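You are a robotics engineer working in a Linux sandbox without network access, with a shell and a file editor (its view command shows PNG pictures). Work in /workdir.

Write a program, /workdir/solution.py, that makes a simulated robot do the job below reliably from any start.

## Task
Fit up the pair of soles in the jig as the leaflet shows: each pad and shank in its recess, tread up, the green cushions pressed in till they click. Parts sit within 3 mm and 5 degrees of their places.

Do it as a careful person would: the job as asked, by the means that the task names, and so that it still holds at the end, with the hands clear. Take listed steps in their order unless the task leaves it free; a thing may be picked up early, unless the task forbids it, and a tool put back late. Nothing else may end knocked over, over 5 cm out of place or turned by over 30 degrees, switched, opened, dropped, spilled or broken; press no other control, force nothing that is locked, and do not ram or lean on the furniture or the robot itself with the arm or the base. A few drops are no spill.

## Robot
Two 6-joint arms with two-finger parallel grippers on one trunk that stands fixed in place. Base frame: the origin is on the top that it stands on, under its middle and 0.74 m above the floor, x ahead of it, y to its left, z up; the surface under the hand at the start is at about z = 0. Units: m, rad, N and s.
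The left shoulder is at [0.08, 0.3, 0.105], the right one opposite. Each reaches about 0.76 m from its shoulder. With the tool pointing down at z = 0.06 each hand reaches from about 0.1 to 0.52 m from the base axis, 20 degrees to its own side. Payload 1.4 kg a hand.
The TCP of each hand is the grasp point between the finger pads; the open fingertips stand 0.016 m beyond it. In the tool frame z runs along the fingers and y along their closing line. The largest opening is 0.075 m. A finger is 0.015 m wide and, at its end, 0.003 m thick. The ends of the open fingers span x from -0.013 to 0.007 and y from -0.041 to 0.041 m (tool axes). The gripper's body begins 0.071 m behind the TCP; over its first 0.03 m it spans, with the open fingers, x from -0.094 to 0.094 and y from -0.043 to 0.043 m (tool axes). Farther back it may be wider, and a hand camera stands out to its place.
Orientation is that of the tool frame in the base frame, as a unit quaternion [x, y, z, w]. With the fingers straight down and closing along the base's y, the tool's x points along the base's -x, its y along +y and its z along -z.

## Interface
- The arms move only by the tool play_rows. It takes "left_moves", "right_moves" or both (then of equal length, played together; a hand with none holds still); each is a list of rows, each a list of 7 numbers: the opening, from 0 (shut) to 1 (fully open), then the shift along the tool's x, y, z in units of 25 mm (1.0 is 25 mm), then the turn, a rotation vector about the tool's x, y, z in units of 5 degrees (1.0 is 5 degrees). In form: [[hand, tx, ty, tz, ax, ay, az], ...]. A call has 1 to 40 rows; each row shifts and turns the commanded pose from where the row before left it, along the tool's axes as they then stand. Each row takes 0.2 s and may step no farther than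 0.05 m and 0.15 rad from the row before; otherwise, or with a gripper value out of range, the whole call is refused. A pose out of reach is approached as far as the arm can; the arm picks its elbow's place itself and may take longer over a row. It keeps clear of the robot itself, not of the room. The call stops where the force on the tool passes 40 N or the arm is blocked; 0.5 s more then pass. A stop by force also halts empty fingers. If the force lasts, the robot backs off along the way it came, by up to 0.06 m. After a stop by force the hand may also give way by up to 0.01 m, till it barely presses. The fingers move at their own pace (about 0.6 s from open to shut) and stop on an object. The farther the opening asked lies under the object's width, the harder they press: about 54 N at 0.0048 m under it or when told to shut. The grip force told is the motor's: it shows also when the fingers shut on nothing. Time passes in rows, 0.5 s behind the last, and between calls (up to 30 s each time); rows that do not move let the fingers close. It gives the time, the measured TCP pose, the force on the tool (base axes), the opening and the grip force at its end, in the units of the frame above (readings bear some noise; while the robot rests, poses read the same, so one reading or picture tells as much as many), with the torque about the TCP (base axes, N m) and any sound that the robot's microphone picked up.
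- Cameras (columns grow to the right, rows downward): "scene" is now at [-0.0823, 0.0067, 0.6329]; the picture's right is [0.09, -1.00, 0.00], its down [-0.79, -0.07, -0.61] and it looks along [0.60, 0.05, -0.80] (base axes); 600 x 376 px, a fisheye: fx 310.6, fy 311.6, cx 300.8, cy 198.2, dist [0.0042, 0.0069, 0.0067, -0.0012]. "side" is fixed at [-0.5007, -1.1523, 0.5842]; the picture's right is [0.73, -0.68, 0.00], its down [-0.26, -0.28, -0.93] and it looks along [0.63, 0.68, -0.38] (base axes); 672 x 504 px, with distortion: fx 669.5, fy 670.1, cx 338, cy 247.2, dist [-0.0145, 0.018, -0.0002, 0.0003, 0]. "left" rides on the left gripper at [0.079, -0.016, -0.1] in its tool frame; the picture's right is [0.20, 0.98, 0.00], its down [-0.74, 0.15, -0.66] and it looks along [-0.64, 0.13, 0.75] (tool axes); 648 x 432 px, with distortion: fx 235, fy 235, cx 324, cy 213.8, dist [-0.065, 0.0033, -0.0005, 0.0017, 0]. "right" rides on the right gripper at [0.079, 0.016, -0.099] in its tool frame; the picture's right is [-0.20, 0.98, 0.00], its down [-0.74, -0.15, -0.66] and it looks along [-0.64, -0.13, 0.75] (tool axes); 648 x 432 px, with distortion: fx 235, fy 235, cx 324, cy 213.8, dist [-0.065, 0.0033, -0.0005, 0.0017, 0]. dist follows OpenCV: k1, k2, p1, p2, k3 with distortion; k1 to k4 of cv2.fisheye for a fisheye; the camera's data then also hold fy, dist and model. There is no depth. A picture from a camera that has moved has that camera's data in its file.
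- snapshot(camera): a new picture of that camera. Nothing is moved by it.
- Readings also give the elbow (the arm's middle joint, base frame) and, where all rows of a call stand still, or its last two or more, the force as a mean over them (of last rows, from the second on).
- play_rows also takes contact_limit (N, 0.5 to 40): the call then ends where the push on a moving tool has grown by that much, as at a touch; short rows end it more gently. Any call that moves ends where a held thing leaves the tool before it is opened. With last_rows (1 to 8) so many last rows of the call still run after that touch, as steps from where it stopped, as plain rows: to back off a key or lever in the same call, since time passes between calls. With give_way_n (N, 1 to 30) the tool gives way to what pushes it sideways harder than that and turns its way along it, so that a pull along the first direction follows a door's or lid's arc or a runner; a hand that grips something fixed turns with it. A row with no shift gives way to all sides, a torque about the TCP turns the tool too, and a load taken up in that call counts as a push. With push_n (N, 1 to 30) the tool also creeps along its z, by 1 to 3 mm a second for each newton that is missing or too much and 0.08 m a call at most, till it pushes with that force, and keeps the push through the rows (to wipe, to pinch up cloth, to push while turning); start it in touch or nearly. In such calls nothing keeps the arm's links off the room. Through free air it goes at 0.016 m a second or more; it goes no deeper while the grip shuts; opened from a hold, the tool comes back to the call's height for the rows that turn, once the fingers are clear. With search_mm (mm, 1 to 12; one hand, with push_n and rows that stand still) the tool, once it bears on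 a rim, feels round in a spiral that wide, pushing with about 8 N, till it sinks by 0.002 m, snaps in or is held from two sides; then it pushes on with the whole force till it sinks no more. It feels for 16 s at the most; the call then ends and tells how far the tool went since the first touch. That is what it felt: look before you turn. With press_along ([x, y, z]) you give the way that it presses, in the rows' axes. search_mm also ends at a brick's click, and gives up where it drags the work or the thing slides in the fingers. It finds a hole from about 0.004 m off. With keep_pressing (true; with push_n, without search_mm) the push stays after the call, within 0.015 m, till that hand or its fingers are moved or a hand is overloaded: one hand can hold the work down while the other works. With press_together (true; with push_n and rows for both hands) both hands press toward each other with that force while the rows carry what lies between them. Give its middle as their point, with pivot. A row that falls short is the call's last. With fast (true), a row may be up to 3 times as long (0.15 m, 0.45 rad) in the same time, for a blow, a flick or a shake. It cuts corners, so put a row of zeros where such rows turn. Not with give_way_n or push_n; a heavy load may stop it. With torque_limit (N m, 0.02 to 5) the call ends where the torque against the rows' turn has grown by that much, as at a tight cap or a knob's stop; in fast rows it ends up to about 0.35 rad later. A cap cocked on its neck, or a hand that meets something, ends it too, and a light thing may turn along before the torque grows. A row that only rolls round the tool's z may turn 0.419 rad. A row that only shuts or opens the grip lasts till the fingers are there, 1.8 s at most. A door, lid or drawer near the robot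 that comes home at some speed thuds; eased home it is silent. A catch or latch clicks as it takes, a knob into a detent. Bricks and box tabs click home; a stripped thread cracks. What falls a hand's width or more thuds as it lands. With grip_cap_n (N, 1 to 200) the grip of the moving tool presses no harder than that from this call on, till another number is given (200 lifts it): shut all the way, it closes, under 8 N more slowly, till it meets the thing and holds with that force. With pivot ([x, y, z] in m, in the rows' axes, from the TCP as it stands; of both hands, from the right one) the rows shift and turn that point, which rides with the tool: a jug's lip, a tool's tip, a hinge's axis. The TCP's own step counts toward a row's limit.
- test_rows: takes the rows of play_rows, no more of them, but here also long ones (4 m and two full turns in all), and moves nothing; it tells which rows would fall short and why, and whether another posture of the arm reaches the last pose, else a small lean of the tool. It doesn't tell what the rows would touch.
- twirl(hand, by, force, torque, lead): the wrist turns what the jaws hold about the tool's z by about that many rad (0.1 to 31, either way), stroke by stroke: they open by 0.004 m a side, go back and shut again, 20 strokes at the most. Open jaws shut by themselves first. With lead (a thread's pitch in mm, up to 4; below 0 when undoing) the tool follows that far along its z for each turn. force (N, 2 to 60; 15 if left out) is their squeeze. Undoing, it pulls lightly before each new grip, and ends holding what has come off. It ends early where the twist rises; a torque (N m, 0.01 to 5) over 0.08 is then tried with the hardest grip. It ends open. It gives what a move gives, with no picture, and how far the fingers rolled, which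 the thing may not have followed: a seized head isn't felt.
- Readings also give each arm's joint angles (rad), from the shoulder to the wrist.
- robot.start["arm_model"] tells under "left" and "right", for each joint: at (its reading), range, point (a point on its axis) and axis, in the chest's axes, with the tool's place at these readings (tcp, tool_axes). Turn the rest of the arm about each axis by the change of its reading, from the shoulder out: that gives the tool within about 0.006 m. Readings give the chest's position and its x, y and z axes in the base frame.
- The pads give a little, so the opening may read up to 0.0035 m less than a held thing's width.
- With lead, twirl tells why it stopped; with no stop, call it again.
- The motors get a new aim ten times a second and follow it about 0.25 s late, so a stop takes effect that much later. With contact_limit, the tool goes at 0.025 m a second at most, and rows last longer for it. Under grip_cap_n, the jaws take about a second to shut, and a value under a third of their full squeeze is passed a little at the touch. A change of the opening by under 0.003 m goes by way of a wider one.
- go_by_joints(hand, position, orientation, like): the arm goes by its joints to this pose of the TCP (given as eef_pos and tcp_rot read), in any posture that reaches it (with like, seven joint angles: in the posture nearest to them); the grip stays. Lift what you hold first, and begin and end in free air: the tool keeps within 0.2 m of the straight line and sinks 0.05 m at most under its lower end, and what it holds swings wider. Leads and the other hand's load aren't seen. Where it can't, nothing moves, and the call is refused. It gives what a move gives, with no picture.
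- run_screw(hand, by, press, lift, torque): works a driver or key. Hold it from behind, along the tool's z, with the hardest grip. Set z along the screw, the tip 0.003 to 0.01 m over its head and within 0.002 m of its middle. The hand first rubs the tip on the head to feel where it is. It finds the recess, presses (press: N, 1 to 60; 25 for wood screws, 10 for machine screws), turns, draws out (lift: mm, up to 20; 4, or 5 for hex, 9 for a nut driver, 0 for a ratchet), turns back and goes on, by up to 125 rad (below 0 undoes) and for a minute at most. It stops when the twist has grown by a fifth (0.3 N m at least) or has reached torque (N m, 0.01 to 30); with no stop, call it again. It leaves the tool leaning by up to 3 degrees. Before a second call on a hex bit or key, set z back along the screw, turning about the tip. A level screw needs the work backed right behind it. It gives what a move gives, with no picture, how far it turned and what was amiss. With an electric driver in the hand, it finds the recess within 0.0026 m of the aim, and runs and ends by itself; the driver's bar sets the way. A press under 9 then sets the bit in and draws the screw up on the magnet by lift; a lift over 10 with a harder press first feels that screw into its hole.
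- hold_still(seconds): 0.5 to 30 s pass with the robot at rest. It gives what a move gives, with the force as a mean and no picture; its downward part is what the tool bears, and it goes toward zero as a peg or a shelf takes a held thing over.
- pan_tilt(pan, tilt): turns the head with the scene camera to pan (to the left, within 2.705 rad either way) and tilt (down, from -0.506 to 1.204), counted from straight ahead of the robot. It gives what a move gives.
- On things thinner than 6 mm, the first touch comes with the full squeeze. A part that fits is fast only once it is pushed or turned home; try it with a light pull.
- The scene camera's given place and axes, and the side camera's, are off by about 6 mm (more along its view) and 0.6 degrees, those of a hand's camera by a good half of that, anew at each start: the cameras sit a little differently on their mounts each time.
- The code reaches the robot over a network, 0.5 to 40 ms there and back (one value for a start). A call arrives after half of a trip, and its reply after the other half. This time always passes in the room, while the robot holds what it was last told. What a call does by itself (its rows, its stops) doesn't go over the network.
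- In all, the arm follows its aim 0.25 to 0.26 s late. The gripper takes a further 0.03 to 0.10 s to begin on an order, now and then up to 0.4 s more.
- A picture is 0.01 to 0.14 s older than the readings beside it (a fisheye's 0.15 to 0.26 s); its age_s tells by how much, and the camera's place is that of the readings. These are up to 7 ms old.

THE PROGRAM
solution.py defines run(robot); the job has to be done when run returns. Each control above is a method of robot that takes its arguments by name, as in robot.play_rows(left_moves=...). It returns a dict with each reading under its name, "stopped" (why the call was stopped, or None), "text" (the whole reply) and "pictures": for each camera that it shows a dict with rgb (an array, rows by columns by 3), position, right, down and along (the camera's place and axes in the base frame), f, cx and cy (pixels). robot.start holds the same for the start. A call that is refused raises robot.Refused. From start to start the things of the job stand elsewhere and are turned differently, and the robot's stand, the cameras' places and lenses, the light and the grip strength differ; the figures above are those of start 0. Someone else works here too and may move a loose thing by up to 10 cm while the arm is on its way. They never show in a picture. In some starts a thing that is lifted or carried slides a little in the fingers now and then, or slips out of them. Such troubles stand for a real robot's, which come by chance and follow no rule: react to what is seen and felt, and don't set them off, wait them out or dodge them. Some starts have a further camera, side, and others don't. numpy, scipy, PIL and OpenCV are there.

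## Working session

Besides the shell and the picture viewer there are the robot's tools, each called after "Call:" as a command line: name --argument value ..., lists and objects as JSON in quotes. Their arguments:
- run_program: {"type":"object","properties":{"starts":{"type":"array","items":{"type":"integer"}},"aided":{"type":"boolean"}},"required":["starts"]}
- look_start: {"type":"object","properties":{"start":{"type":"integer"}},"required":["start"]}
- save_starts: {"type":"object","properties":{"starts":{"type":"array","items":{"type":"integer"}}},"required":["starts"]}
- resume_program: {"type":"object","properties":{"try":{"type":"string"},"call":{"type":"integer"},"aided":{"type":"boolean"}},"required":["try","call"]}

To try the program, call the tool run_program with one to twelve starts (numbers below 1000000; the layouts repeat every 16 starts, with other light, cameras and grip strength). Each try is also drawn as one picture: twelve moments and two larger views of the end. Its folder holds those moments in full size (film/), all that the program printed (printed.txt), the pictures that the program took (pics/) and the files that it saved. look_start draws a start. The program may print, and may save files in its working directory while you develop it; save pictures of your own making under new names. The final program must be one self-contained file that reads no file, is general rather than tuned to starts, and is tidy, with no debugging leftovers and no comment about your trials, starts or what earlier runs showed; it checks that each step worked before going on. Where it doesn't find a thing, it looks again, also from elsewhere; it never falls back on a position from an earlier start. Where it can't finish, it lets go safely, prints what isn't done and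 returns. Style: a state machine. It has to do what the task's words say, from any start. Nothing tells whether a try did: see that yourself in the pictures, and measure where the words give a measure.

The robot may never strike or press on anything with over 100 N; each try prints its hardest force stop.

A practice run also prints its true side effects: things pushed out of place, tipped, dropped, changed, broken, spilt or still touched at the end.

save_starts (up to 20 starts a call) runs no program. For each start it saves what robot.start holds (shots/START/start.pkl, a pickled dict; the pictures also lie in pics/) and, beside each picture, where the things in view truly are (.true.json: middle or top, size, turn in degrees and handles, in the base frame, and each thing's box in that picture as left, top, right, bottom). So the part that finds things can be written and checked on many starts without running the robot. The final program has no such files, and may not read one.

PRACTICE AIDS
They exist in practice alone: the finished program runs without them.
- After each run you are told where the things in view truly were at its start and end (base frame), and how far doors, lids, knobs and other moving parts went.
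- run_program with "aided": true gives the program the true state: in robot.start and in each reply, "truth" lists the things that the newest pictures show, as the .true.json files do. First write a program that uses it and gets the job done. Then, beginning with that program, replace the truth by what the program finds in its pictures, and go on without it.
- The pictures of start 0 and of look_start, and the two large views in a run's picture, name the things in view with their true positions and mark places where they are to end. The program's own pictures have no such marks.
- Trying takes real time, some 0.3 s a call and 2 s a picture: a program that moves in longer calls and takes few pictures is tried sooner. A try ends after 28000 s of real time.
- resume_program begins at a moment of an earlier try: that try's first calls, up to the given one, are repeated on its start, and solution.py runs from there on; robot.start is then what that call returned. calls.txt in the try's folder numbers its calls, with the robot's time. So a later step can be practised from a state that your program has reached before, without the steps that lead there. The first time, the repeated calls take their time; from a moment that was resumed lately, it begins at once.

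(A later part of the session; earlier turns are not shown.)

```bash
cd /workdir; for s in 0 2 12 3; do echo "== $s"; grep "TRIAL\|SETBACK\|drag\|!!\|press \|END" runs/022_start$s/log.txt | grep -v "CK\|pic\|neither" | cut -c1-170; done
```

```text
== 0
[ 330.2] TRIAL right shank 45 [-0.2  0.3  0.8  0.3 -1.7 -5.1] ([0.359, -0.109, 0.035], -91.0, 1, [0.03, 0.04])
[ 370.0] TRIAL left shank 135 [-0.5 -0.2  1.3  5.7  8.2 -5.1] ([0.358, -0.231, 0.035], -91.0, 0, [0.03, 0.04])
[ 404.2] !! None ['heard: snap']
[ 404.2] TRIAL left cushion 180 [-0.1  1.1  0.2  7.2  8.4 -3.8] ([0.311, -0.227, 0.035], 5.0, 1, [0.03, 0.041])
[ 450.4] TRIAL right cushion 135 [ 2.   2.3 -0.6 -0.5  7.5 10.5] ([0.311, -0.112, 0.036], -132.0, 1, [0.031, 0.041])
[ 467.2] TRIAL right cushion 285 [  1.3   2.2  -0.6 -10.    2.8 -17.9] ([0.309, -0.112, 0.036], -133.0, 0, [0.031, 0.041])
[ 484.4] TRIAL right cushion 135 [ 2.   2.4 -0.6 -0.8  7.8 10.3] ([0.31, -0.112, 0.036], -131.0, 1, [0.031, 0.041])
[ 536.4] !! None ['heard: snap']
[ 536.4] TRIAL right cushion 30 [ -0.5   1.5  -0.7   7.2   5.8 -10.9] ([0.311, -0.113, 0.035], -162.0, 0, [0.03, 0.04])
[ 907.2] drag left [0.0869 0.0233 0.    ] [-0.8957 -0.2712  2.4663  1.1463  0.0427 -1.3274]
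[ 921.8]    dragged [ -4.6  -6.   -0.7  16.4 -16.9  -1.7] ([0.205, 0.202, 0.006], 68.0, 0, [0.0, 0.011])
[ 994.5] TRIAL right toe pad 345 [ -0.3   0.7  -0.9   0.6   1.9 -11.5] ([0.473, -0.117, 0.036], -90.0, 0, [0.03, 0.041])
[1091.8] TRIAL left outer pad 45 [ -0.4   0.5  -0.3  19.3   0.1 -25.1] ([0.417, -0.251, 0.036], -91.0, 1, [0.03, 0.042])
[1157.5] TRIAL left heel pad 270 [ -0.3  -0.    0.5   3.    3.2 -20.4] ([0.263, -0.228, 0.036], -92.0, 1, [0.03, 0.042])
[1215.8] TRIAL right outer pad 315 [  0.1   0.2   0.6  11.    0.4 -10.9] ([0.416, -0.091, 0.036], -91.0, 1, [0.03, 0.041])
[1327.5] TRIAL right heel pad 285 [  0.5   0.4  -0.   -8.7   0.4 -15.4] ([0.263, -0.113, 0.036], -91.0, 0, [0.03, 0.041])
[1345.8] drag right [-0.13  0.    0.  ] [-0.5561  0.6922  1.4884  0.3977  0.3057  1.1227]
[1358.1]    dragged [  0.7 -11.3   4.6  30.5   0.6   3.1] ([0.52, -0.496, 0.006], -112.0, 180, [0.0, 0.011])
[1447.6] TRIAL left toe pad 105 [ -0.3   0.2   0.8  17.6  -5.9 -12.1] ([0.474, -0.223, 0.036], -90.0, 1, [0.03, 0.042])
[1859.8] END ['left inner pad not in place', 'right inner pad not in place']
== 2
[ 366.9] TRIAL right shank 135 [-0.5 -0.3  1.3  7.4 -1.9 -0. ] ([0.358, -0.007, 0.036], -90.0, 0, [0.031, 0.041])
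[ 437.5] TRIAL left shank 45 [ 0.3 -0.5  0.2  3.8 -1.7 -3.4] ([0.357, -0.133, 0.035], -90.0, 1, [0.03, 0.04])
[ 479.9] !! None ['heard: snap']
[ 479.9] TRIAL right cushion 180 [ 0.2  1.   0.4  7.5 -8.1 -2.5] ([0.311, -0.011, 0.035], -96.0, 0, [0.03, 0.04])
[ 523.9] TRIAL left cushion 285 [ 0.1  1.6  1.  -5.7  1.2 -7.3] ([0.31, -0.129, 0.036], -110.0, 0, [0.031, 0.041])
[ 532.5] !! None ['heard: snap']
[ 532.5]    press 5 [2.5, 1.0, 7.7] [ 0.2 -0.2 -0.7 -2.8  1.7 -0.4] ([0.309, -0.128, 0.035], -111.0, 0, [0.03, 0.04])
[ 611.4] TRIAL right heel pad 315 [ -0.4   1.1  -0.3 -13.1  -7.6 -22.4] ([0.263, -0.013, 0.036], -89.0, 1, [0.03, 0.042])
[ 718.9] END ['left toe pad not in place', 'right toe pad not in place', 'left inner pad not in place', 'right inner pad not in place', 'left outer pad not in place', 'ri
== 12
[ 320.4] TRIAL right shank 45 [ -0.2   0.1   0.1   6.1  -4.7 -15.3] ([0.358, -0.208, 0.035], -91.0, 0, [0.03, 0.04])
[ 328.5] drag right [-0.2028  0.0544  0.    ] [-0.6274  1.0796  1.0264  0.1364  0.2875 -1.7955]
[ 343.3]    dragged [ -2.7  10.8   0.7 -36.5 -12.7  11.3] ([0.608, -0.687, 0.005], 170.0, 180, [0.0, 0.01])
[ 362.7] drag right [-0.1202  0.1202  0.    ] [-0.8953  0.9373  1.0171  0.4503 -0.0125 -0.0063]
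[ 378.6]    dragged [-2.7  2.  -1.7  0.4 -5.1 -7.6] ([0.33, -0.673, 0.006], -163.0, 0, [0.0, 0.011])
[ 414.4] TRIAL left heel pad 270 [ 0.  -0.4  0.  -7.3 -3.5 -6.7] ([0.262, -0.327, 0.036], -91.0, 0, [0.03, 0.041])
[ 497.9] TRIAL right heel pad 315 [ -1.2  -0.2   1.6 -15.    7.1  -2.4] ([0.263, -0.212, 0.038], -89.0, 1, [0.032, 0.044])
[ 530.5] drag right [-0.21  0.    0.  ] [-0.7766  1.1016  0.9717  0.2034  0.403   1.2436]
[ 544.9]    dragged [  1.1  -8.4   2.6  41.6 -14.2   4.7] ([0.606, -0.687, 0.005], 170.0, 180, [0.0, 0.01])
[ 578.3] drag right [-0.21  0.    0.  ] [-0.6193  1.1776  0.5994  0.6644  0.232  -1.071 ]
[ 596.2]    dragged [-2.8  0.8 -2.4 -3.   9.1  1.4] ([0.401, -0.687, 0.005], 169.0, 180, [0.0, 0.01])
[ 667.7] TRIAL left shank 135 [ 1.   1.2 -0.1  7.7  1.7 -7.2] ([0.357, -0.332, 0.035], 89.0, 180, [0.03, 0.04])
[ 734.3] TRIAL left cushion 285 [-0.4  1.7  0.5 -5.8 -4.9 -2.8] ([0.309, -0.327, 0.036], -23.0, 1, [0.031, 0.041])
[ 744.2] !! None ['heard: snap']
[ 744.2]    press 5 [-0.7, 1.1, 6.4] [ 1.9  1.  -0.8 -1.7  9.5 -1.5] ([0.309, -0.328, 0.035], -21.0, 0, [0.03, 0.04])
[ 822.1] TRIAL right cushion 180 [ 0.5  2.1 -0.8 -0.6 -5.9 12.9] ([0.31, -0.211, 0.036], 8.0, 1, [0.031, 0.041])
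[ 831.8] !! None ['heard: snap']
[ 831.8]    press 5 [-1.3, -1.5, 6.8] [  0.5   0.9  -0.5  -1.2   9.1 -10.4] ([0.31, -0.211, 0.035], 8.0, 0, [0.03, 0.04])
[ 884.2] TRIAL right toe pad 345 [-0.5  0.4 -0.  -5.9 -4.7  7.9] ([0.473, -0.217, 0.036], -90.0, 1, [0.03, 0.042])
[ 968.6] TRIAL left outer pad 225 [  0.5   0.    0.3 -11.9  -2.6 -12.5] ([0.415, -0.35, 0.036], -90.0, 1, [0.03, 0.042])
[1032.3] TRIAL right outer pad 315 [  0.8   0.4   0.3 -13.2  -5.2  -3.3] ([0.416, -0.191, 0.036], -91.0, 1, [0.03, 0.042])
[1102.4] TRIAL left toe pad 195 [-0.5 -0.2  0.4 -8.1  3.9  0.2] ([0.472, -0.323, 0.036], -91.0, 1, [0.03, 0.041])
[1302.3] END ['left inner pad not in place', 'right inner pad not in place']
== 3
[ 300.8] TRIAL left shank 45 [  4.6   3.9   3.5  12.5  -8.9 -12.8] ([0.372, 0.063, 0.039], -84.0, 1, [0.034, 0.044])
[ 315.8] TRIAL left shank 330 [ 0.4 -0.1  3.6  2.3 -1.7 -8.8] ([0.368, 0.066, 0.039], -84.0, 1, [0.034, 0.044])
[ 330.4] TRIAL left shank 45 [  3.4   4.8   3.8   8.5  -4.  -13.8] ([0.371, 0.066, 0.039], -85.0, 1, [0.034, 0.045])
[ 383.9] TRIAL left shank 135 [-0.4 -0.4  1.4  8.5  7.8  6.3] ([0.358, 0.068, 0.036], -90.0, 0, [0.031, 0.041])
[ 454.3] TRIAL right shank 45 [-0.2  0.7  0.8 14.3 -2.1 -9.7] ([0.358, 0.191, 0.036], -90.0, 1, [0.031, 0.042])
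[ 489.8] !! None ['heard: snap']
[ 489.8] TRIAL right cushion 180 [ 0.2  1.4 -0.7  4.7 -5.2  0.5] ([0.311, 0.187, 0.036], -170.0, 2, [0.031, 0.042])
[ 534.5] !! None ['heard: snap']
[ 534.5] TRIAL left cushion 15 [  0.2   1.6   0.1   0.6   9.2 -25. ] ([0.311, 0.071, 0.035], 28.0, 0, [0.03, 0.04])
[ 580.6] TRIAL right outer pad 135 [0.  0.3 0.7 7.2 0.7 1.4] ([0.418, 0.211, 0.036], -90.0, 0, [0.03, 0.042])
[ 605.0] drag left [-0.21  0.    0.  ] [ 0.2631  0.9897  0.9237  0.4954 -0.0058  0.0076]
[ 622.4]    dragged [ 9.1 -1.1  0.9 -1.  21.9  3.2] ([0.666, 0.456, 0.006], 83.0, 0, [0.0, 0.011])
[ 705.3] TRIAL right toe pad 345 [  0.6  -0.    0.5  -5.2  -3.1 -22.2] ([0.473, 0.182, 0.036], -90.0, 1, [0.03, 0.042])
[ 763.2] TRIAL right heel pad 270 [  0.6  -0.4   0.5 -15.6   9.8  -4.9] ([0.263, 0.187, 0.036], -90.0, 1, [0.03, 0.043])
[2001.7] END ['left toe pad not in place', 'left inner pad not in place', 'right inner pad not in place', 'left outer pad not in place', 'left heel pad not in place']
```

```bash
cd /workdir; for s in 0 12; do echo "== $s"; grep "inner" runs/022_start$s/log.txt | grep -v "CK" | cut -c1-150 | head -24; done
```

```text
== 0
[ 158.2]    new inner pad [0.2297 0.1263]
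[ 158.2]    new inner pad [ 0.5856 -0.5063]
[ 550.1]    match right inner pad 0.52 1.0 [ 0.2264  0.1249 -0.    ] 168.0 [  -3.3   -1.4   -0.     0.     0.  2932.2]
[ 554.5]    match right inner pad 0.62 1.0 [0.2273 0.1244 0.    ] 173.7 [  -2.5   -1.9    0.     0.    -0.  3032.2]
[ 557.9]    match right inner pad 0.65 1.0 [0.227  0.1248 0.    ] 169.1 [  -2.7   -1.5    0.     0.     0.  2951.6]
[ 557.9] plan right inner pad ('right', np.float64(0.0), True, array([ 0.4276, -0.138 ]))
[ 576.7]    match right inner pad 0.6 1.0 [0.229  0.1249 0.    ] 171.3 [-1.9 -0.5 -0.   0.   0.  38.8]
[ 576.7]    match right inner pad 0.6 1.0 [ 0.229   0.1249 -0.    ] 171.4 [-1.9 -0.5 -0.  -0.   0.  39.1]
[ 593.6]    match right inner pad 0.55 1.0 [0.2261 0.1262 0.    ] 170.5 [ 1.2 -1.2  0.   0.  -0.  23.3]
[ 593.6]    match right inner pad 0.53 1.0 [0.2266 0.1251 0.    ] 168.0 [  0.5  -0.3   0.   -0.   -0.  -19.9]
[ 598.0]    match right inner pad 0.62 1.0 [0.2269 0.1247 0.    ] 170.5 [ 0.1  0.1  0.   0.  -0.  24.7]
[ 598.0]    match right inner pad 0.64 1.0 [0.2264 0.1244 0.    ] 173.4 [ 0.6  0.4  0.  -0.  -0.  75.6]
[ 601.5]    match right inner pad 0.67 1.0 [0.2273 0.1253 0.    ] 169.6 [-0.1 -0.6  0.   0.  -0.   9.1]
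[ 601.5] plan right inner pad ('right', np.float64(0.0), True, array([ 0.4276, -0.138 ]))
[ 619.9]    match right inner pad 0.61 1.0 [0.2288 0.1249 0.    ] 170.4 [-1.6  0.1  0.   0.   0.  14. ]
[ 619.9]    match right inner pad 0.6 1.0 [ 0.2287  0.125  -0.    ] 170.5 [-1.5  0.1 -0.  -0.   0.  15. ]
[ 636.3]    match right inner pad 0.56 1.0 [0.2263 0.1263 0.    ] 170.1 [ 1.1 -0.8 -0.  -0.  -0.   8. ]
[ 636.3]    match right inner pad 0.52 1.0 [ 0.2289  0.1256 -0.    ] -5.5 [   -1.5    -0.6    -0.     -0.     -0.  -3056.9]
[ 641.1]    match right inner pad 0.62 1.0 [0.2271 0.1249 0.    ] 170.2 [0.  0.4 0.  0.  0.  9.8]
[ 641.1]    match right inner pad 0.63 1.0 [0.2264 0.1244 0.    ] 173.4 [ 0.7  1.   0.  -0.   0.  66.5]
[ 644.8]    match right inner pad 0.66 1.0 [0.2274 0.1245 0.    ] 168.9 [ -0.3   0.7   0.   -0.   -0.  -12.3]
[ 644.8] plan right inner pad ('right', np.float64(0.0), True, array([ 0.4276, -0.138 ]))
[ 663.4]    match right inner pad 0.57 1.0 [0.2294 0.1247 0.    ] 171.5 [-1.9 -0.6  0.   0.  -0.  44.1]
[ 663.4]    match right inner pad 0.56 1.0 [0.2294 0.1248 0.    ] 171.5 [-1.9 -0.6 -0.  -0.   0.  45.4]
== 12
[ 153.5]    new inner pad [0.2245 0.1483]
[ 153.5]    new inner pad [ 0.4252 -0.5873]
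[ 558.9]    new inner pad [ 0.0156 -0.9348]
[ 848.0]    match right inner pad 0.65 0.89 [ 0.2242  0.1495 -0.    ] 134.4 [  -0.3    1.2   -0.     0.    -0.  2346.2]
[ 974.1]    match left inner pad 0.51 1.0 [ 0.4247 -0.587   0.    ] 38.6 [ -0.5   0.3   0.    0.   -0.  674.4]
[ 981.5]    match left inner pad 0.62 1.0 [ 0.4247 -0.5856  0.    ] 40.9 [ -0.5   1.7   0.    0.   -0.  713.1]
[ 988.7]    match left inner pad 0.5 1.0 [ 0.4244 -0.5874 -0.    ] 38.2 [ -0.8  -0.1  -0.   -0.    0.  667. ]
[1046.5]    match right inner pad 0.51 1.0 [0.2208 0.1497 0.    ] 130.2 [  -3.6    1.4    0.    -0.    -0.  2273.1]
[1051.4]    match right inner pad 0.64 1.0 [0.2214 0.149  0.    ] 131.1 [  -3.1    0.6    0.    -0.     0.  2288.7]
[1054.8]    match right inner pad 0.57 1.0 [0.2213 0.149  0.    ] 132.7 [  -3.1    0.7    0.     0.     0.  2316.7]
[1133.2]    new inner pad [0.2245 0.1485]
[1133.2]    new inner pad [ 0.4253 -0.5873]
[1144.0]    match left inner pad 0.61 1.0 [ 0.4247 -0.5868  0.    ] 39.9 [ -0.5   0.4   0.    0.    0.  695.7]
[1151.1]    match left inner pad 0.53 1.0 [ 0.4282 -0.5855 -0.    ] -146.7 [    2.9     1.8    -0.      0.      0.  -2560.4]
[1153.8]    match left inner pad 0.59 1.0 [ 0.4241 -0.5873 -0.    ] 36.7 [ -1.2  -0.   -0.    0.   -0.  640.1]
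[1167.7]    match right inner pad 0.49 1.0 [0.2212 0.1498 0.    ] 137.3 [  -3.3    1.3    0.     0.    -0.  2396.1]
[1172.5]    match right inner pad 0.64 1.0 [ 0.221  0.149 -0.   ] 131.1 [  -3.5    0.5   -0.    -0.    -0.  2288.3]
[1176.0]    match right inner pad 0.58 1.0 [0.2215 0.1493 0.    ] 134.6 [  -3.     0.9    0.     0.    -0.  2348.4]
[1186.0]    new inner pad [ 0.021  -0.9329]
[1197.2]    match left inner pad 0.0 0.7 [-0.1273 -1.0667  0.    ] 0.0 [-148.3 -133.8    0.     0.    -0.     0. ]
[1211.0]    new inner pad [0.2245 0.1485]
[1211.0]    new inner pad [ 0.4252 -0.5874]
[1222.0]    match left inner pad 0.62 1.0 [ 0.4246 -0.587   0.    ] 39.3 [ -0.6   0.3   0.    0.   -0.  685.6]
[1229.0]    match left inner pad 0.52 1.0 [ 0.4281 -0.5854 -0.    ] -147.0 [    3.      2.     -0.      0.      0.  -2565.4]
```

```bash
cd /workdir; ls; wc -l src/*.py; cat build.sh; cat src/p1_geo.py
```

```text
build.sh
dev
pics
runs
shots
solution.py
src
src_bak1
src_bak2
start0
v
    55 src/d0_head.py
    30 src/e1.py
    61 src/e2.py
    23 src/e3.py
    24 src/e4.py
    15 src/e5.py
    19 src/e6.py
    81 src/e7.py
    11 src/e8.py
    38 src/e9.py
   334 src/p1_geo.py
   320 src/p2_see.py
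   453 src/p3_arm.py
   226 src/p4_plan.py
   553 src/p5_job.py
  2243 total
#!/bin/bash
# usage: build.sh TAIL [run call]   |   build.sh final
cd /workdir/src
if [ "$1" = final ]; then cat p[0-9]*.py | grep -v '#DEV' > ../solution.py
else cat p[0-9]*.py d0_head.py "$1" > ../solution.py
  if [ -n "$2" ]; then echo "RESUME = ('$2', $3)" >> ../solution.py; else echo "RESUME = None" >> ../solution.py; fi
fi
python -c "compile(open('/workdir/solution.py').read(),'s','exec')" && wc -l ../solution.py
"""Fits up a pair of soles in their jig: midsoles, then shanks and cushions, then pads.

The head camera surveys the table. Each arm is then calibrated on the jig with its hand camera. Every item goes
through the states FIND, PLAN, PICK, PLACE and CHECK, and is fetched or set down on the way where one grip
cannot take it to its place. Units are m, rad and N; a pose is a 4 x 4 matrix in the base frame.
"""
import itertools

import cv2
import numpy as np
from scipy.interpolate import CubicSpline
from scipy.ndimage import map_coordinates, median_filter
from scipy.spatial.transform import Rotation

# ---------------------------------------------------------------------------------------------- rigid motions

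UP = np.array([0.0, 0.0, 1.0])


def rx(a):
    c, s = np.cos(a), np.sin(a)
    return np.array([[1, 0, 0], [0, c, -s], [0, s, c]])


def ry(a):
    c, s = np.cos(a), np.sin(a)
    return np.array([[c, 0, s], [0, 1, 0], [-s, 0, c]])


def rz(a):
    c, s = np.cos(a), np.sin(a)
    return np.array([[c, -s, 0], [s, c, 0], [0, 0, 1]])


def rotvec(R):
    return Rotation.from_matrix(R).as_rotvec()


def rotmat(v):
    return cv2.Rodrigues(np.asarray(v, float))[0]


def pose(R, p):
    T = np.eye(4)
    T[:3, :3], T[:3, 3] = R, p
    return T


def flat(x, y, z=0.0, yaw=0.0):
    return pose(rz(yaw), [x, y, z])


def inv(T):
    return pose(T[:3, :3].T, -T[:3, :3].T @ T[:3, 3])


def apply(T, X):
    return X @ T[:3, :3].T + T[:3, 3]


def step(v):
    """The pose of a shift v[:3] and a turn v[3:]."""
    return pose(rotmat(v[3:]), v[:3])


def gap(A, B):
    """The shift and turn that lead from pose A to pose B, in A's axes."""
    D = inv(A) @ B
    return np.r_[D[:3, 3], rotvec(D[:3, :3])]


def raised(T, dz):
    return flat(0, 0, dz) @ T


def heading(T):
    return np.arctan2(T[1, 0] - T[0, 1], T[0, 0] + T[1, 1])


def wrap(a):
    return (a + np.pi) % (2 * np.pi) - np.pi


def norm(v):
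    return np.linalg.norm(v, axis=-1)


def at_height(P, z):
    return np.column_stack([P, np.broadcast_to(z, len(P))])


def jacobian(f, n, eps=1e-5):
    """The value of f at the zero vector of length n, and its derivative there."""
    f0 = f(np.zeros(n))
    return f0, np.column_stack([(f(eps * e) - f0) / eps for e in np.eye(n)])


# --------------------------------------------------------------------------------------------- the arm's links
# Joints are counted as: base yaw, shoulder, elbow, wrist pitch, wrist lean, roll.

SIDE = {"left": 1.0, "right": -1.0}
BASE = {hand: np.array([0.06, 0.3 * s, 0.105]) for hand, s in SIDE.items()}
SHOULDER_OUT, UPPER_ARM, FOREARM, ELBOW_STRAIGHT, WRIST = 0.02, 0.264, 0.25225, 0.2401, 0.074
HUB = np.array([-0.044, 0.0, -0.1663])
DOWN = np.diag([-1.0, 1.0, -1.0])
JOINT_MIN = np.array([-2.4, -1.45, 0.50, -1.47, -1.45, -2.0])
JOINT_MAX = np.array([2.4, 2.0, 3.0, 1.47, 1.45, 2.0])
TIP, FULL_OPENING = 0.016, 0.075
CAMERA_MOUNT = {hand: pose(Rotation.from_matrix([[0.2026 * s, -0.7388, -0.6428], [0.9793, 0.1529 * s, 0.133 * s],
                                                 [0, -0.6565, 0.7544]]).as_matrix(), [0.0793, -0.0163 * s, -0.1001])
                for hand, s in SIDE.items()}
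# Cross-sections of a finger in the tool's frame: z, the range of x, and the range of y beyond half the opening.
FINGER = np.array([[16.1, -4.2, 5.6, 0.2, 2.6], [8.2, -11.7, 6.4, 0.1, 3.4], [-12.8, -29.7, 6.4, 0.9, 7.1],
                   [-32.3, -47.7, 6.4, 2.2, 15.5], [-60.6, -47, 9, 2, 25.1], [-74, -47, 12, 2, 28]]) / 1000
FINGER_RIM = np.array([[np.interp(z, FINGER[::-1, 0], FINGER[::-1, edge]), 0, z]
                       for z in np.linspace(-0.02, FINGER[0, 0], 72) for edge in (1, 2)])


def links(hand, u):
    """Shoulder, elbow, wrist and hub points, the wrist's axes and the tool's pose at joint angles u."""
    turned = rz(u[0])
    out = turned[:, 0]
    shoulder = BASE[hand] + SHOULDER_OUT * out
    elbow = shoulder + UPPER_ARM * (np.sin(u[1]) * out + np.cos(u[1]) * UP)
    slope = u[1] + u[2] - ELBOW_STRAIGHT
    wrist = elbow + FOREARM * (np.sin(slope) * out + np.cos(slope) * UP)
    axes = turned @ ry(u[1] + u[2] + u[3] - np.pi)
    hub = wrist - WRIST * axes[:, 2]
    R = axes @ rx(u[4]) @ DOWN @ rz(u[5])
    return shoulder, elbow, wrist, hub, axes, pose(R, hub - R @ HUB)


def forward(hand, u):
    return links(hand, u)[-1]


def inverse(hand, T):
    """Joint angles for a tool pose, whatever their limits; None beyond the arm's length."""
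    R = T[:3, :3]
    hub = apply(T, HUB) - BASE[hand]
    yaw = np.arctan2(hub[1], hub[0])
    z = rz(-yaw) @ R[:, 2]
    lean, pitch = np.arcsin(np.clip(z[1], -1, 1)), np.arctan2(z[0], -z[2])
    r = np.hypot(hub[0], hub[1]) - SHOULDER_OUT - WRIST * np.sin(pitch)
    h = hub[2] + WRIST * np.cos(pitch)
    c = (r * r + h * h - UPPER_ARM ** 2 - FOREARM ** 2) / (2 * UPPER_ARM * FOREARM)
    if abs(c) > 1:
        return None
    bend = np.arccos(c)
    shoulder = np.arctan2(r, h) - np.arctan2(FOREARM * np.sin(bend), UPPER_ARM + FOREARM * np.cos(bend))
    elbow = bend + ELBOW_STRAIGHT
    rest = (rz(yaw) @ ry(-pitch) @ rx(lean) @ DOWN).T @ R
    return np.array([yaw, shoulder, elbow, np.pi - pitch - shoulder - elbow, lean, np.arctan2(rest[1, 0], rest[0, 0])])


def gravity_torques(hand, u):
    shoulder, elbow, wrist, hub, axes, T = links(hand, u)
    centres = np.array([(shoulder + elbow) / 2, (elbow + wrist) / 2, wrist, hub, hub + T[:3, :3] @ [0.005, 0, 0.06]])
    weights = 9.8 * np.array([1.4, 1.0, 0.4, 0.4, 0.7])
    across = axes[:, 1]

    def about(point, axis, first):
        lever = weights[first:] @ (centres[first:] - point)
        return lever[0] * axis[1] - lever[1] * axis[0]

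    return np.array([0, about(shoulder, across, 0), about(elbow, across, 1), about(wrist, across, 3),
                     about(hub, axes[:, 0], 4), 0])


def finger_corners(width, side):
    """The corners of one finger's cross-sections in the tool's frame."""
    return np.array([[[x, side * (width / 2 + y), z] for x in (x0, x1) for y in (y0, y1)]
                     for z, x0, x1, y0, y1 in FINGER])


def finger_points(width):
    """Points along the edges of both fingers' lower halves."""
    corners = np.concatenate([finger_corners(width, side)[:4] for side in (-1, 1)], 1)
    return np.vstack([corners[k] + t * (corners[k + 1] - corners[k]) for k in range(3) for t in (0, 0.33, 0.67)])


# ------------------------------------------------------------------------------------------ the things' shapes
# Outlines of the left midsole and its recesses as x, y pairs in 0.1 mm, y toward the toe; the right one is mirrored.

MIDSOLE_OUTLINE = [
    -95, 1310, -219, 1279, -320, 1200, -394, 1093, -442, 973, -468, 847, -478, 718, -472, 588, -452, 460,
    -408, 338, -355, 220, -306, 101, -255, -19, -217, -142, -212, -271, -240, -397, -275, -522, -312, -646,
    -343, -772, -357, -900, -348, -1029, -298, -1148, -207, -1239, -90, -1294, 38, -1310, 164, -1285, 276, -1222,
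    360, -1123, 400, -1001, 402, -872, 387, -743, 371, -614, 365, -485, 360, -356, 356, -226, 370, -98, 401, 28,
    428, 155, 453, 282, 474, 409, 474, 539, 456, 667, 424, 792, 377, 913, 315, 1026, 236, 1129, 142, 1218, 31, 1284]
RECESS_OUTLINES = {
    "shank": [139, 113, 116, 116, 16, 116, -4, 114, -20, 109, -32, 100, -41, 86, -76, 3, -79, -17, -77, -35, -28, -331,
              -24, -345, -17, -358, -8, -367, 5, -373, 32, -376, 100, -376, 120, -374, 131, -370, 141, -363, 149, -353,
              154, -339, 206, -38, 207, -16, 206, -4, 201, 13, 170, 87, 156, 104],
    "cushion": np.column_stack([24 + 156 * np.cos(np.arange(48) * np.pi / 24),
                                -600 + 156 * np.sin(np.arange(48) * np.pi / 24)]),
    "toe pad": [-365, 1012, -368, 990, -362, 971, -347, 958, -322, 948, 283, 803, 301, 802, 315, 806, 328, 817, 334, 830,
                336, 845, 333, 862, 317, 899, 289, 952, 245, 1022, 217, 1059, 182, 1099, 131, 1150, 65, 1199, 14, 1226,
                -40, 1245, -60, 1249, -85, 1251, -132, 1247, -154, 1242, -180, 1232, -221, 1209, -263, 1173, -303, 1126,
                -338, 1071],
    "inner pad": [-392, 834, -399, 828, -407, 818, -411, 806, -414, 789, -418, 707, -415, 629, -408, 552, -396, 483,
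                  -383, 440, -363, 387, -354, 375, -345, 367, -309, 355, -120, 309, -97, 308, -81, 313, -71, 321,
                  -64, 333, -59, 365, -59, 715, -61, 740, -68, 756, -82, 769, -103, 777, -324, 832, -365, 840, -380, 839],
    "outer pad": [93, 718, 82, 709, 74, 696, 71, 681, 69, 657, 69, 311, 70, 294, 75, 280, 82, 270, 91, 262, 124, 250,
                  324, 203, 343, 202, 360, 207, 374, 220, 385, 248, 408, 368, 417, 450, 417, 480, 413, 545, 404, 614,
                  396, 640, 388, 650, 381, 657, 358, 666, 129, 721, 110, 723],
    "heel pad": [342, -912, 337, -898, 326, -885, 313, -878, 296, -875, -256, -874, -268, -877, -279, -883, -289, -893,
                 -295, -905, -298, -927, -296, -984, -284, -1043, -272, -1073, -259, -1098, -243, -1123, -222, -1148,
                 -179, -1186, -152, -1204, -121, -1220, -96, -1230, -55, -1242, -26, -1248, 12, -1251, 69, -1248,
                 104, -1242, 142, -1230, 192, -1208, 238, -1177, 262, -1155, 278, -1137, 297, -1113, 313, -1085,
                 332, -1036, 342, -977, 344, -932]}
# Grips on the left sole's items: a point on the closing line and that line's direction, in the sole's frame.
GRIPS = {"midsole": [(0.007, -0.0235, 0.0)],
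         "shank": [(0.0064, -0.012, 0.0)],
         "cushion": [(0.0024, -0.060, k * np.pi / 6) for k in (-1, 0, 1)],
         "toe pad": [(-0.0035, 0.105, np.radians(76.5))],
         "inner pad": [(-0.0235, 0.057, np.radians(76.5)), (-0.0235, 0.059, 0.0)],
         "outer pad": [(0.024, 0.0465, 0.0), (0.024, 0.0465, np.radians(76.5))],
         "heel pad": [(0.0023, -0.106, np.pi / 2)]}
COLOUR = {"shank": "grey", "cushion": "lime", "toe pad": "red", "inner pad": "orange", "outer pad": "blue",
          "heel pad": "black"}
# A part's side as heights in mm, each with how far it stands out there beyond the outline.
PROFILES = {"shank": [(0, 0), (7.5, 0), (9.7, -0.8)], "cushion": [(0, 0.4), (7.5, 0.4), (9.7, -1.5)],
            "toe pad": [(0, 0), (8.5, 0), (10.7, -1)], "inner pad": [(0, 0.1), (8.5, 0.1), (10.7, -1.2)],
            "outer pad": [(0, 0.3), (8, 0.3), (10.7, -0.8)], "heel pad": [(0, -0.1), (8, -0.1), (10.7, -1.2)]}
HANDED = ("midsole", "toe pad", "inner pad", "outer pad")
PARTS = tuple(RECESS_OUTLINES)
KINDS = ("midsole",) + PARTS
JIG_HALF, JIG_TOP, POCKET_X, POCKET_FLOOR, POCKET_PLAY = np.array([0.119, 0.149]), 0.018, 0.0555, 0.010, 0.0009
MIDSOLE_HEIGHT, RECESS_DEPTH, RECESS_PLAY = 0.024, 0.004, 0.0006
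LEAN, BACK_OFF, WIGGLE = 0.26, 0.006, 0.05
LEAFLET_HALF, LEAFLET_LEAN = 0.21, 0.3


class Outline:
    """A closed curve as evenly spaced points with outward normals."""

    def __init__(self, corners, spacing, smooth=False):
        if cv2.contourArea(np.float32(corners * 1000), True) < 0:
            corners = corners[::-1]
        loop = np.vstack([corners, corners[:1]])
        along = np.r_[0, np.cumsum(norm(np.diff(loop, axis=0)))]
        t = np.linspace(0, along[-1], int(along[-1] / spacing), endpoint=False)
        if smooth:
            self.points = CubicSpline(along, loop, bc_type="periodic")(t)
        else:
            self.points = np.column_stack([np.interp(t, along, loop[:, k]) for k in (0, 1)])
        tangent = np.roll(self.points, -1, 0) - np.roll(self.points, 1, 0)
        self.normals = tangent[:, ::-1] * [1, -1] / norm(tangent)[:, None]

    def grown(self, by):
        return self.points + self.normals * np.reshape(by, (-1, 1))


class Shape:
    """An item of the left (mirror 1) or right (mirror -1) sole. Its frame lies in the middle of its underside."""

    def __init__(self, kind, mirror):
        self.kind, self.mirror = kind, mirror
        self.name = ("left " if mirror > 0 else "right ") + kind
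        sole = kind == "midsole"
        corners = np.reshape(MIDSOLE_OUTLINE if sole else RECESS_OUTLINES[kind], (-1, 2)) * [mirror, 1] / 1e4
        middle = np.zeros(2) if sole else (corners.min(0) + corners.max(0)) / 2
        self.outline = Outline(corners - middle, 0.003 if sole else 0.0015, sole)
        if sole:
            self.height = MIDSOLE_HEIGHT
            self.seat = flat(mirror * POCKET_X, 0, POCKET_FLOOR)
            self.recess = self.outline.grown(POCKET_PLAY)
        else:
            self.height = 0.011 if kind.endswith("pad") else 0.010
            self.seat = flat(*middle, MIDSOLE_HEIGHT - RECESS_DEPTH)
            self.recess = self.outline.points
            self.outline.points = self.outline.grown(-RECESS_PLAY)
        self.radius = norm(self.outline.points).max()
        self.grips = [self.centred(np.array([x * mirror, y]) - middle, a * mirror) for x, y, a in GRIPS[kind]]
        self.leeways = {} if sole else {lead: self.leeway(lead) for lead in np.radians(np.arange(0, 360, 15))}

    def centred(self, point, angle):
        """The middle, direction and width of the grip along the line through a point."""
        line = np.array([np.cos(angle), np.sin(angle)])
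        offsets = self.outline.points - point
        along = (offsets @ line)[np.abs(offsets @ [-line[1], line[0]]) < 0.004]
        return point + line * (along.max() + along.min()) / 2, angle, along.max() - along.min()

    def silhouette(self, eye, sunk=0.0):
        """The points that bound the item as seen from a place in its frame, and their outward normals."""
        rim = self.outline
        levels = np.maximum(np.array(PROFILES[self.kind]) / 1000, [sunk, -1])
        away = np.sum((rim.points - eye[:2]) * rim.normals, 1) / eye[2]
        z, grow = levels[np.argmax(away[:, None] * levels[:, 0] + levels[:, 1], 1)].T
        return at_height(rim.grown(grow), z), at_height(rim.normals, 0)

    def corner(self, lead):
        """The point of the underside that lies farthest along a bearing."""
        return np.array([*self.outline.points[np.argmax(self.outline.points @ rz(lead)[:2, 0])], 0])

    def leaning(self, lead, tilt, forward, height, twist=0.0):
        """The part's pose in its seat's frame when it leans toward a bearing, its corner shifted forward and up."""
        ahead, across, corner = rz(lead)[:, 0], rz(lead)[:, 1], self.corner(lead)
        R = rz(twist) @ rotmat(tilt * across)
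        return pose(R, corner + forward * ahead + height * UP - R @ corner)

    def leeway(self, lead):
        """How far off its aim the part may be for its lowest corner to dip into the recess."""
        X = apply(self.leaning(lead, LEAN, -BACK_OFF, RECESS_DEPTH / 2), at_height(self.outline.points, 0))
        return min(cv2.pointPolygonTest(np.float32(self.recess * 1000), tuple(x * 1000), True) / 1000
                   for x in X[X[:, 2] < RECESS_DEPTH, :2])

    def hull(self):
        points = self.outline.points[::6]
        return np.vstack([at_height(points, 0), at_height(points, self.height)])


SHAPES = {(kind, mirror): Shape(kind, mirror) for kind in KINDS for mirror in (1, -1)}


def pocket_edges():
    """The rims of the jig's pockets, with normals that lead from bright to dark."""
    soles = [SHAPES["midsole", mirror] for mirror in (1, -1)]
    return (np.vstack([at_height(s.recess + s.seat[:2, 3], JIG_TOP) for s in soles]),
            np.vstack([at_height(-s.outline.normals, 0) for s in soles]))


def midsole_edges(mirror, recesses=PARTS):
    """The rims on a midsole's top, with normals that lead from bright to dark."""
    rim = SHAPES["midsole", mirror].outline
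    points, normals = [rim.points], [rim.normals]
    for kind in recesses:
        shape = SHAPES[kind, mirror]
        points.append(shape.recess[::2] + shape.seat[:2, 3])
        normals.append(-shape.outline.normals[::2])
    return at_height(np.vstack(points), MIDSOLE_HEIGHT), at_height(np.vstack(normals), 0)
```

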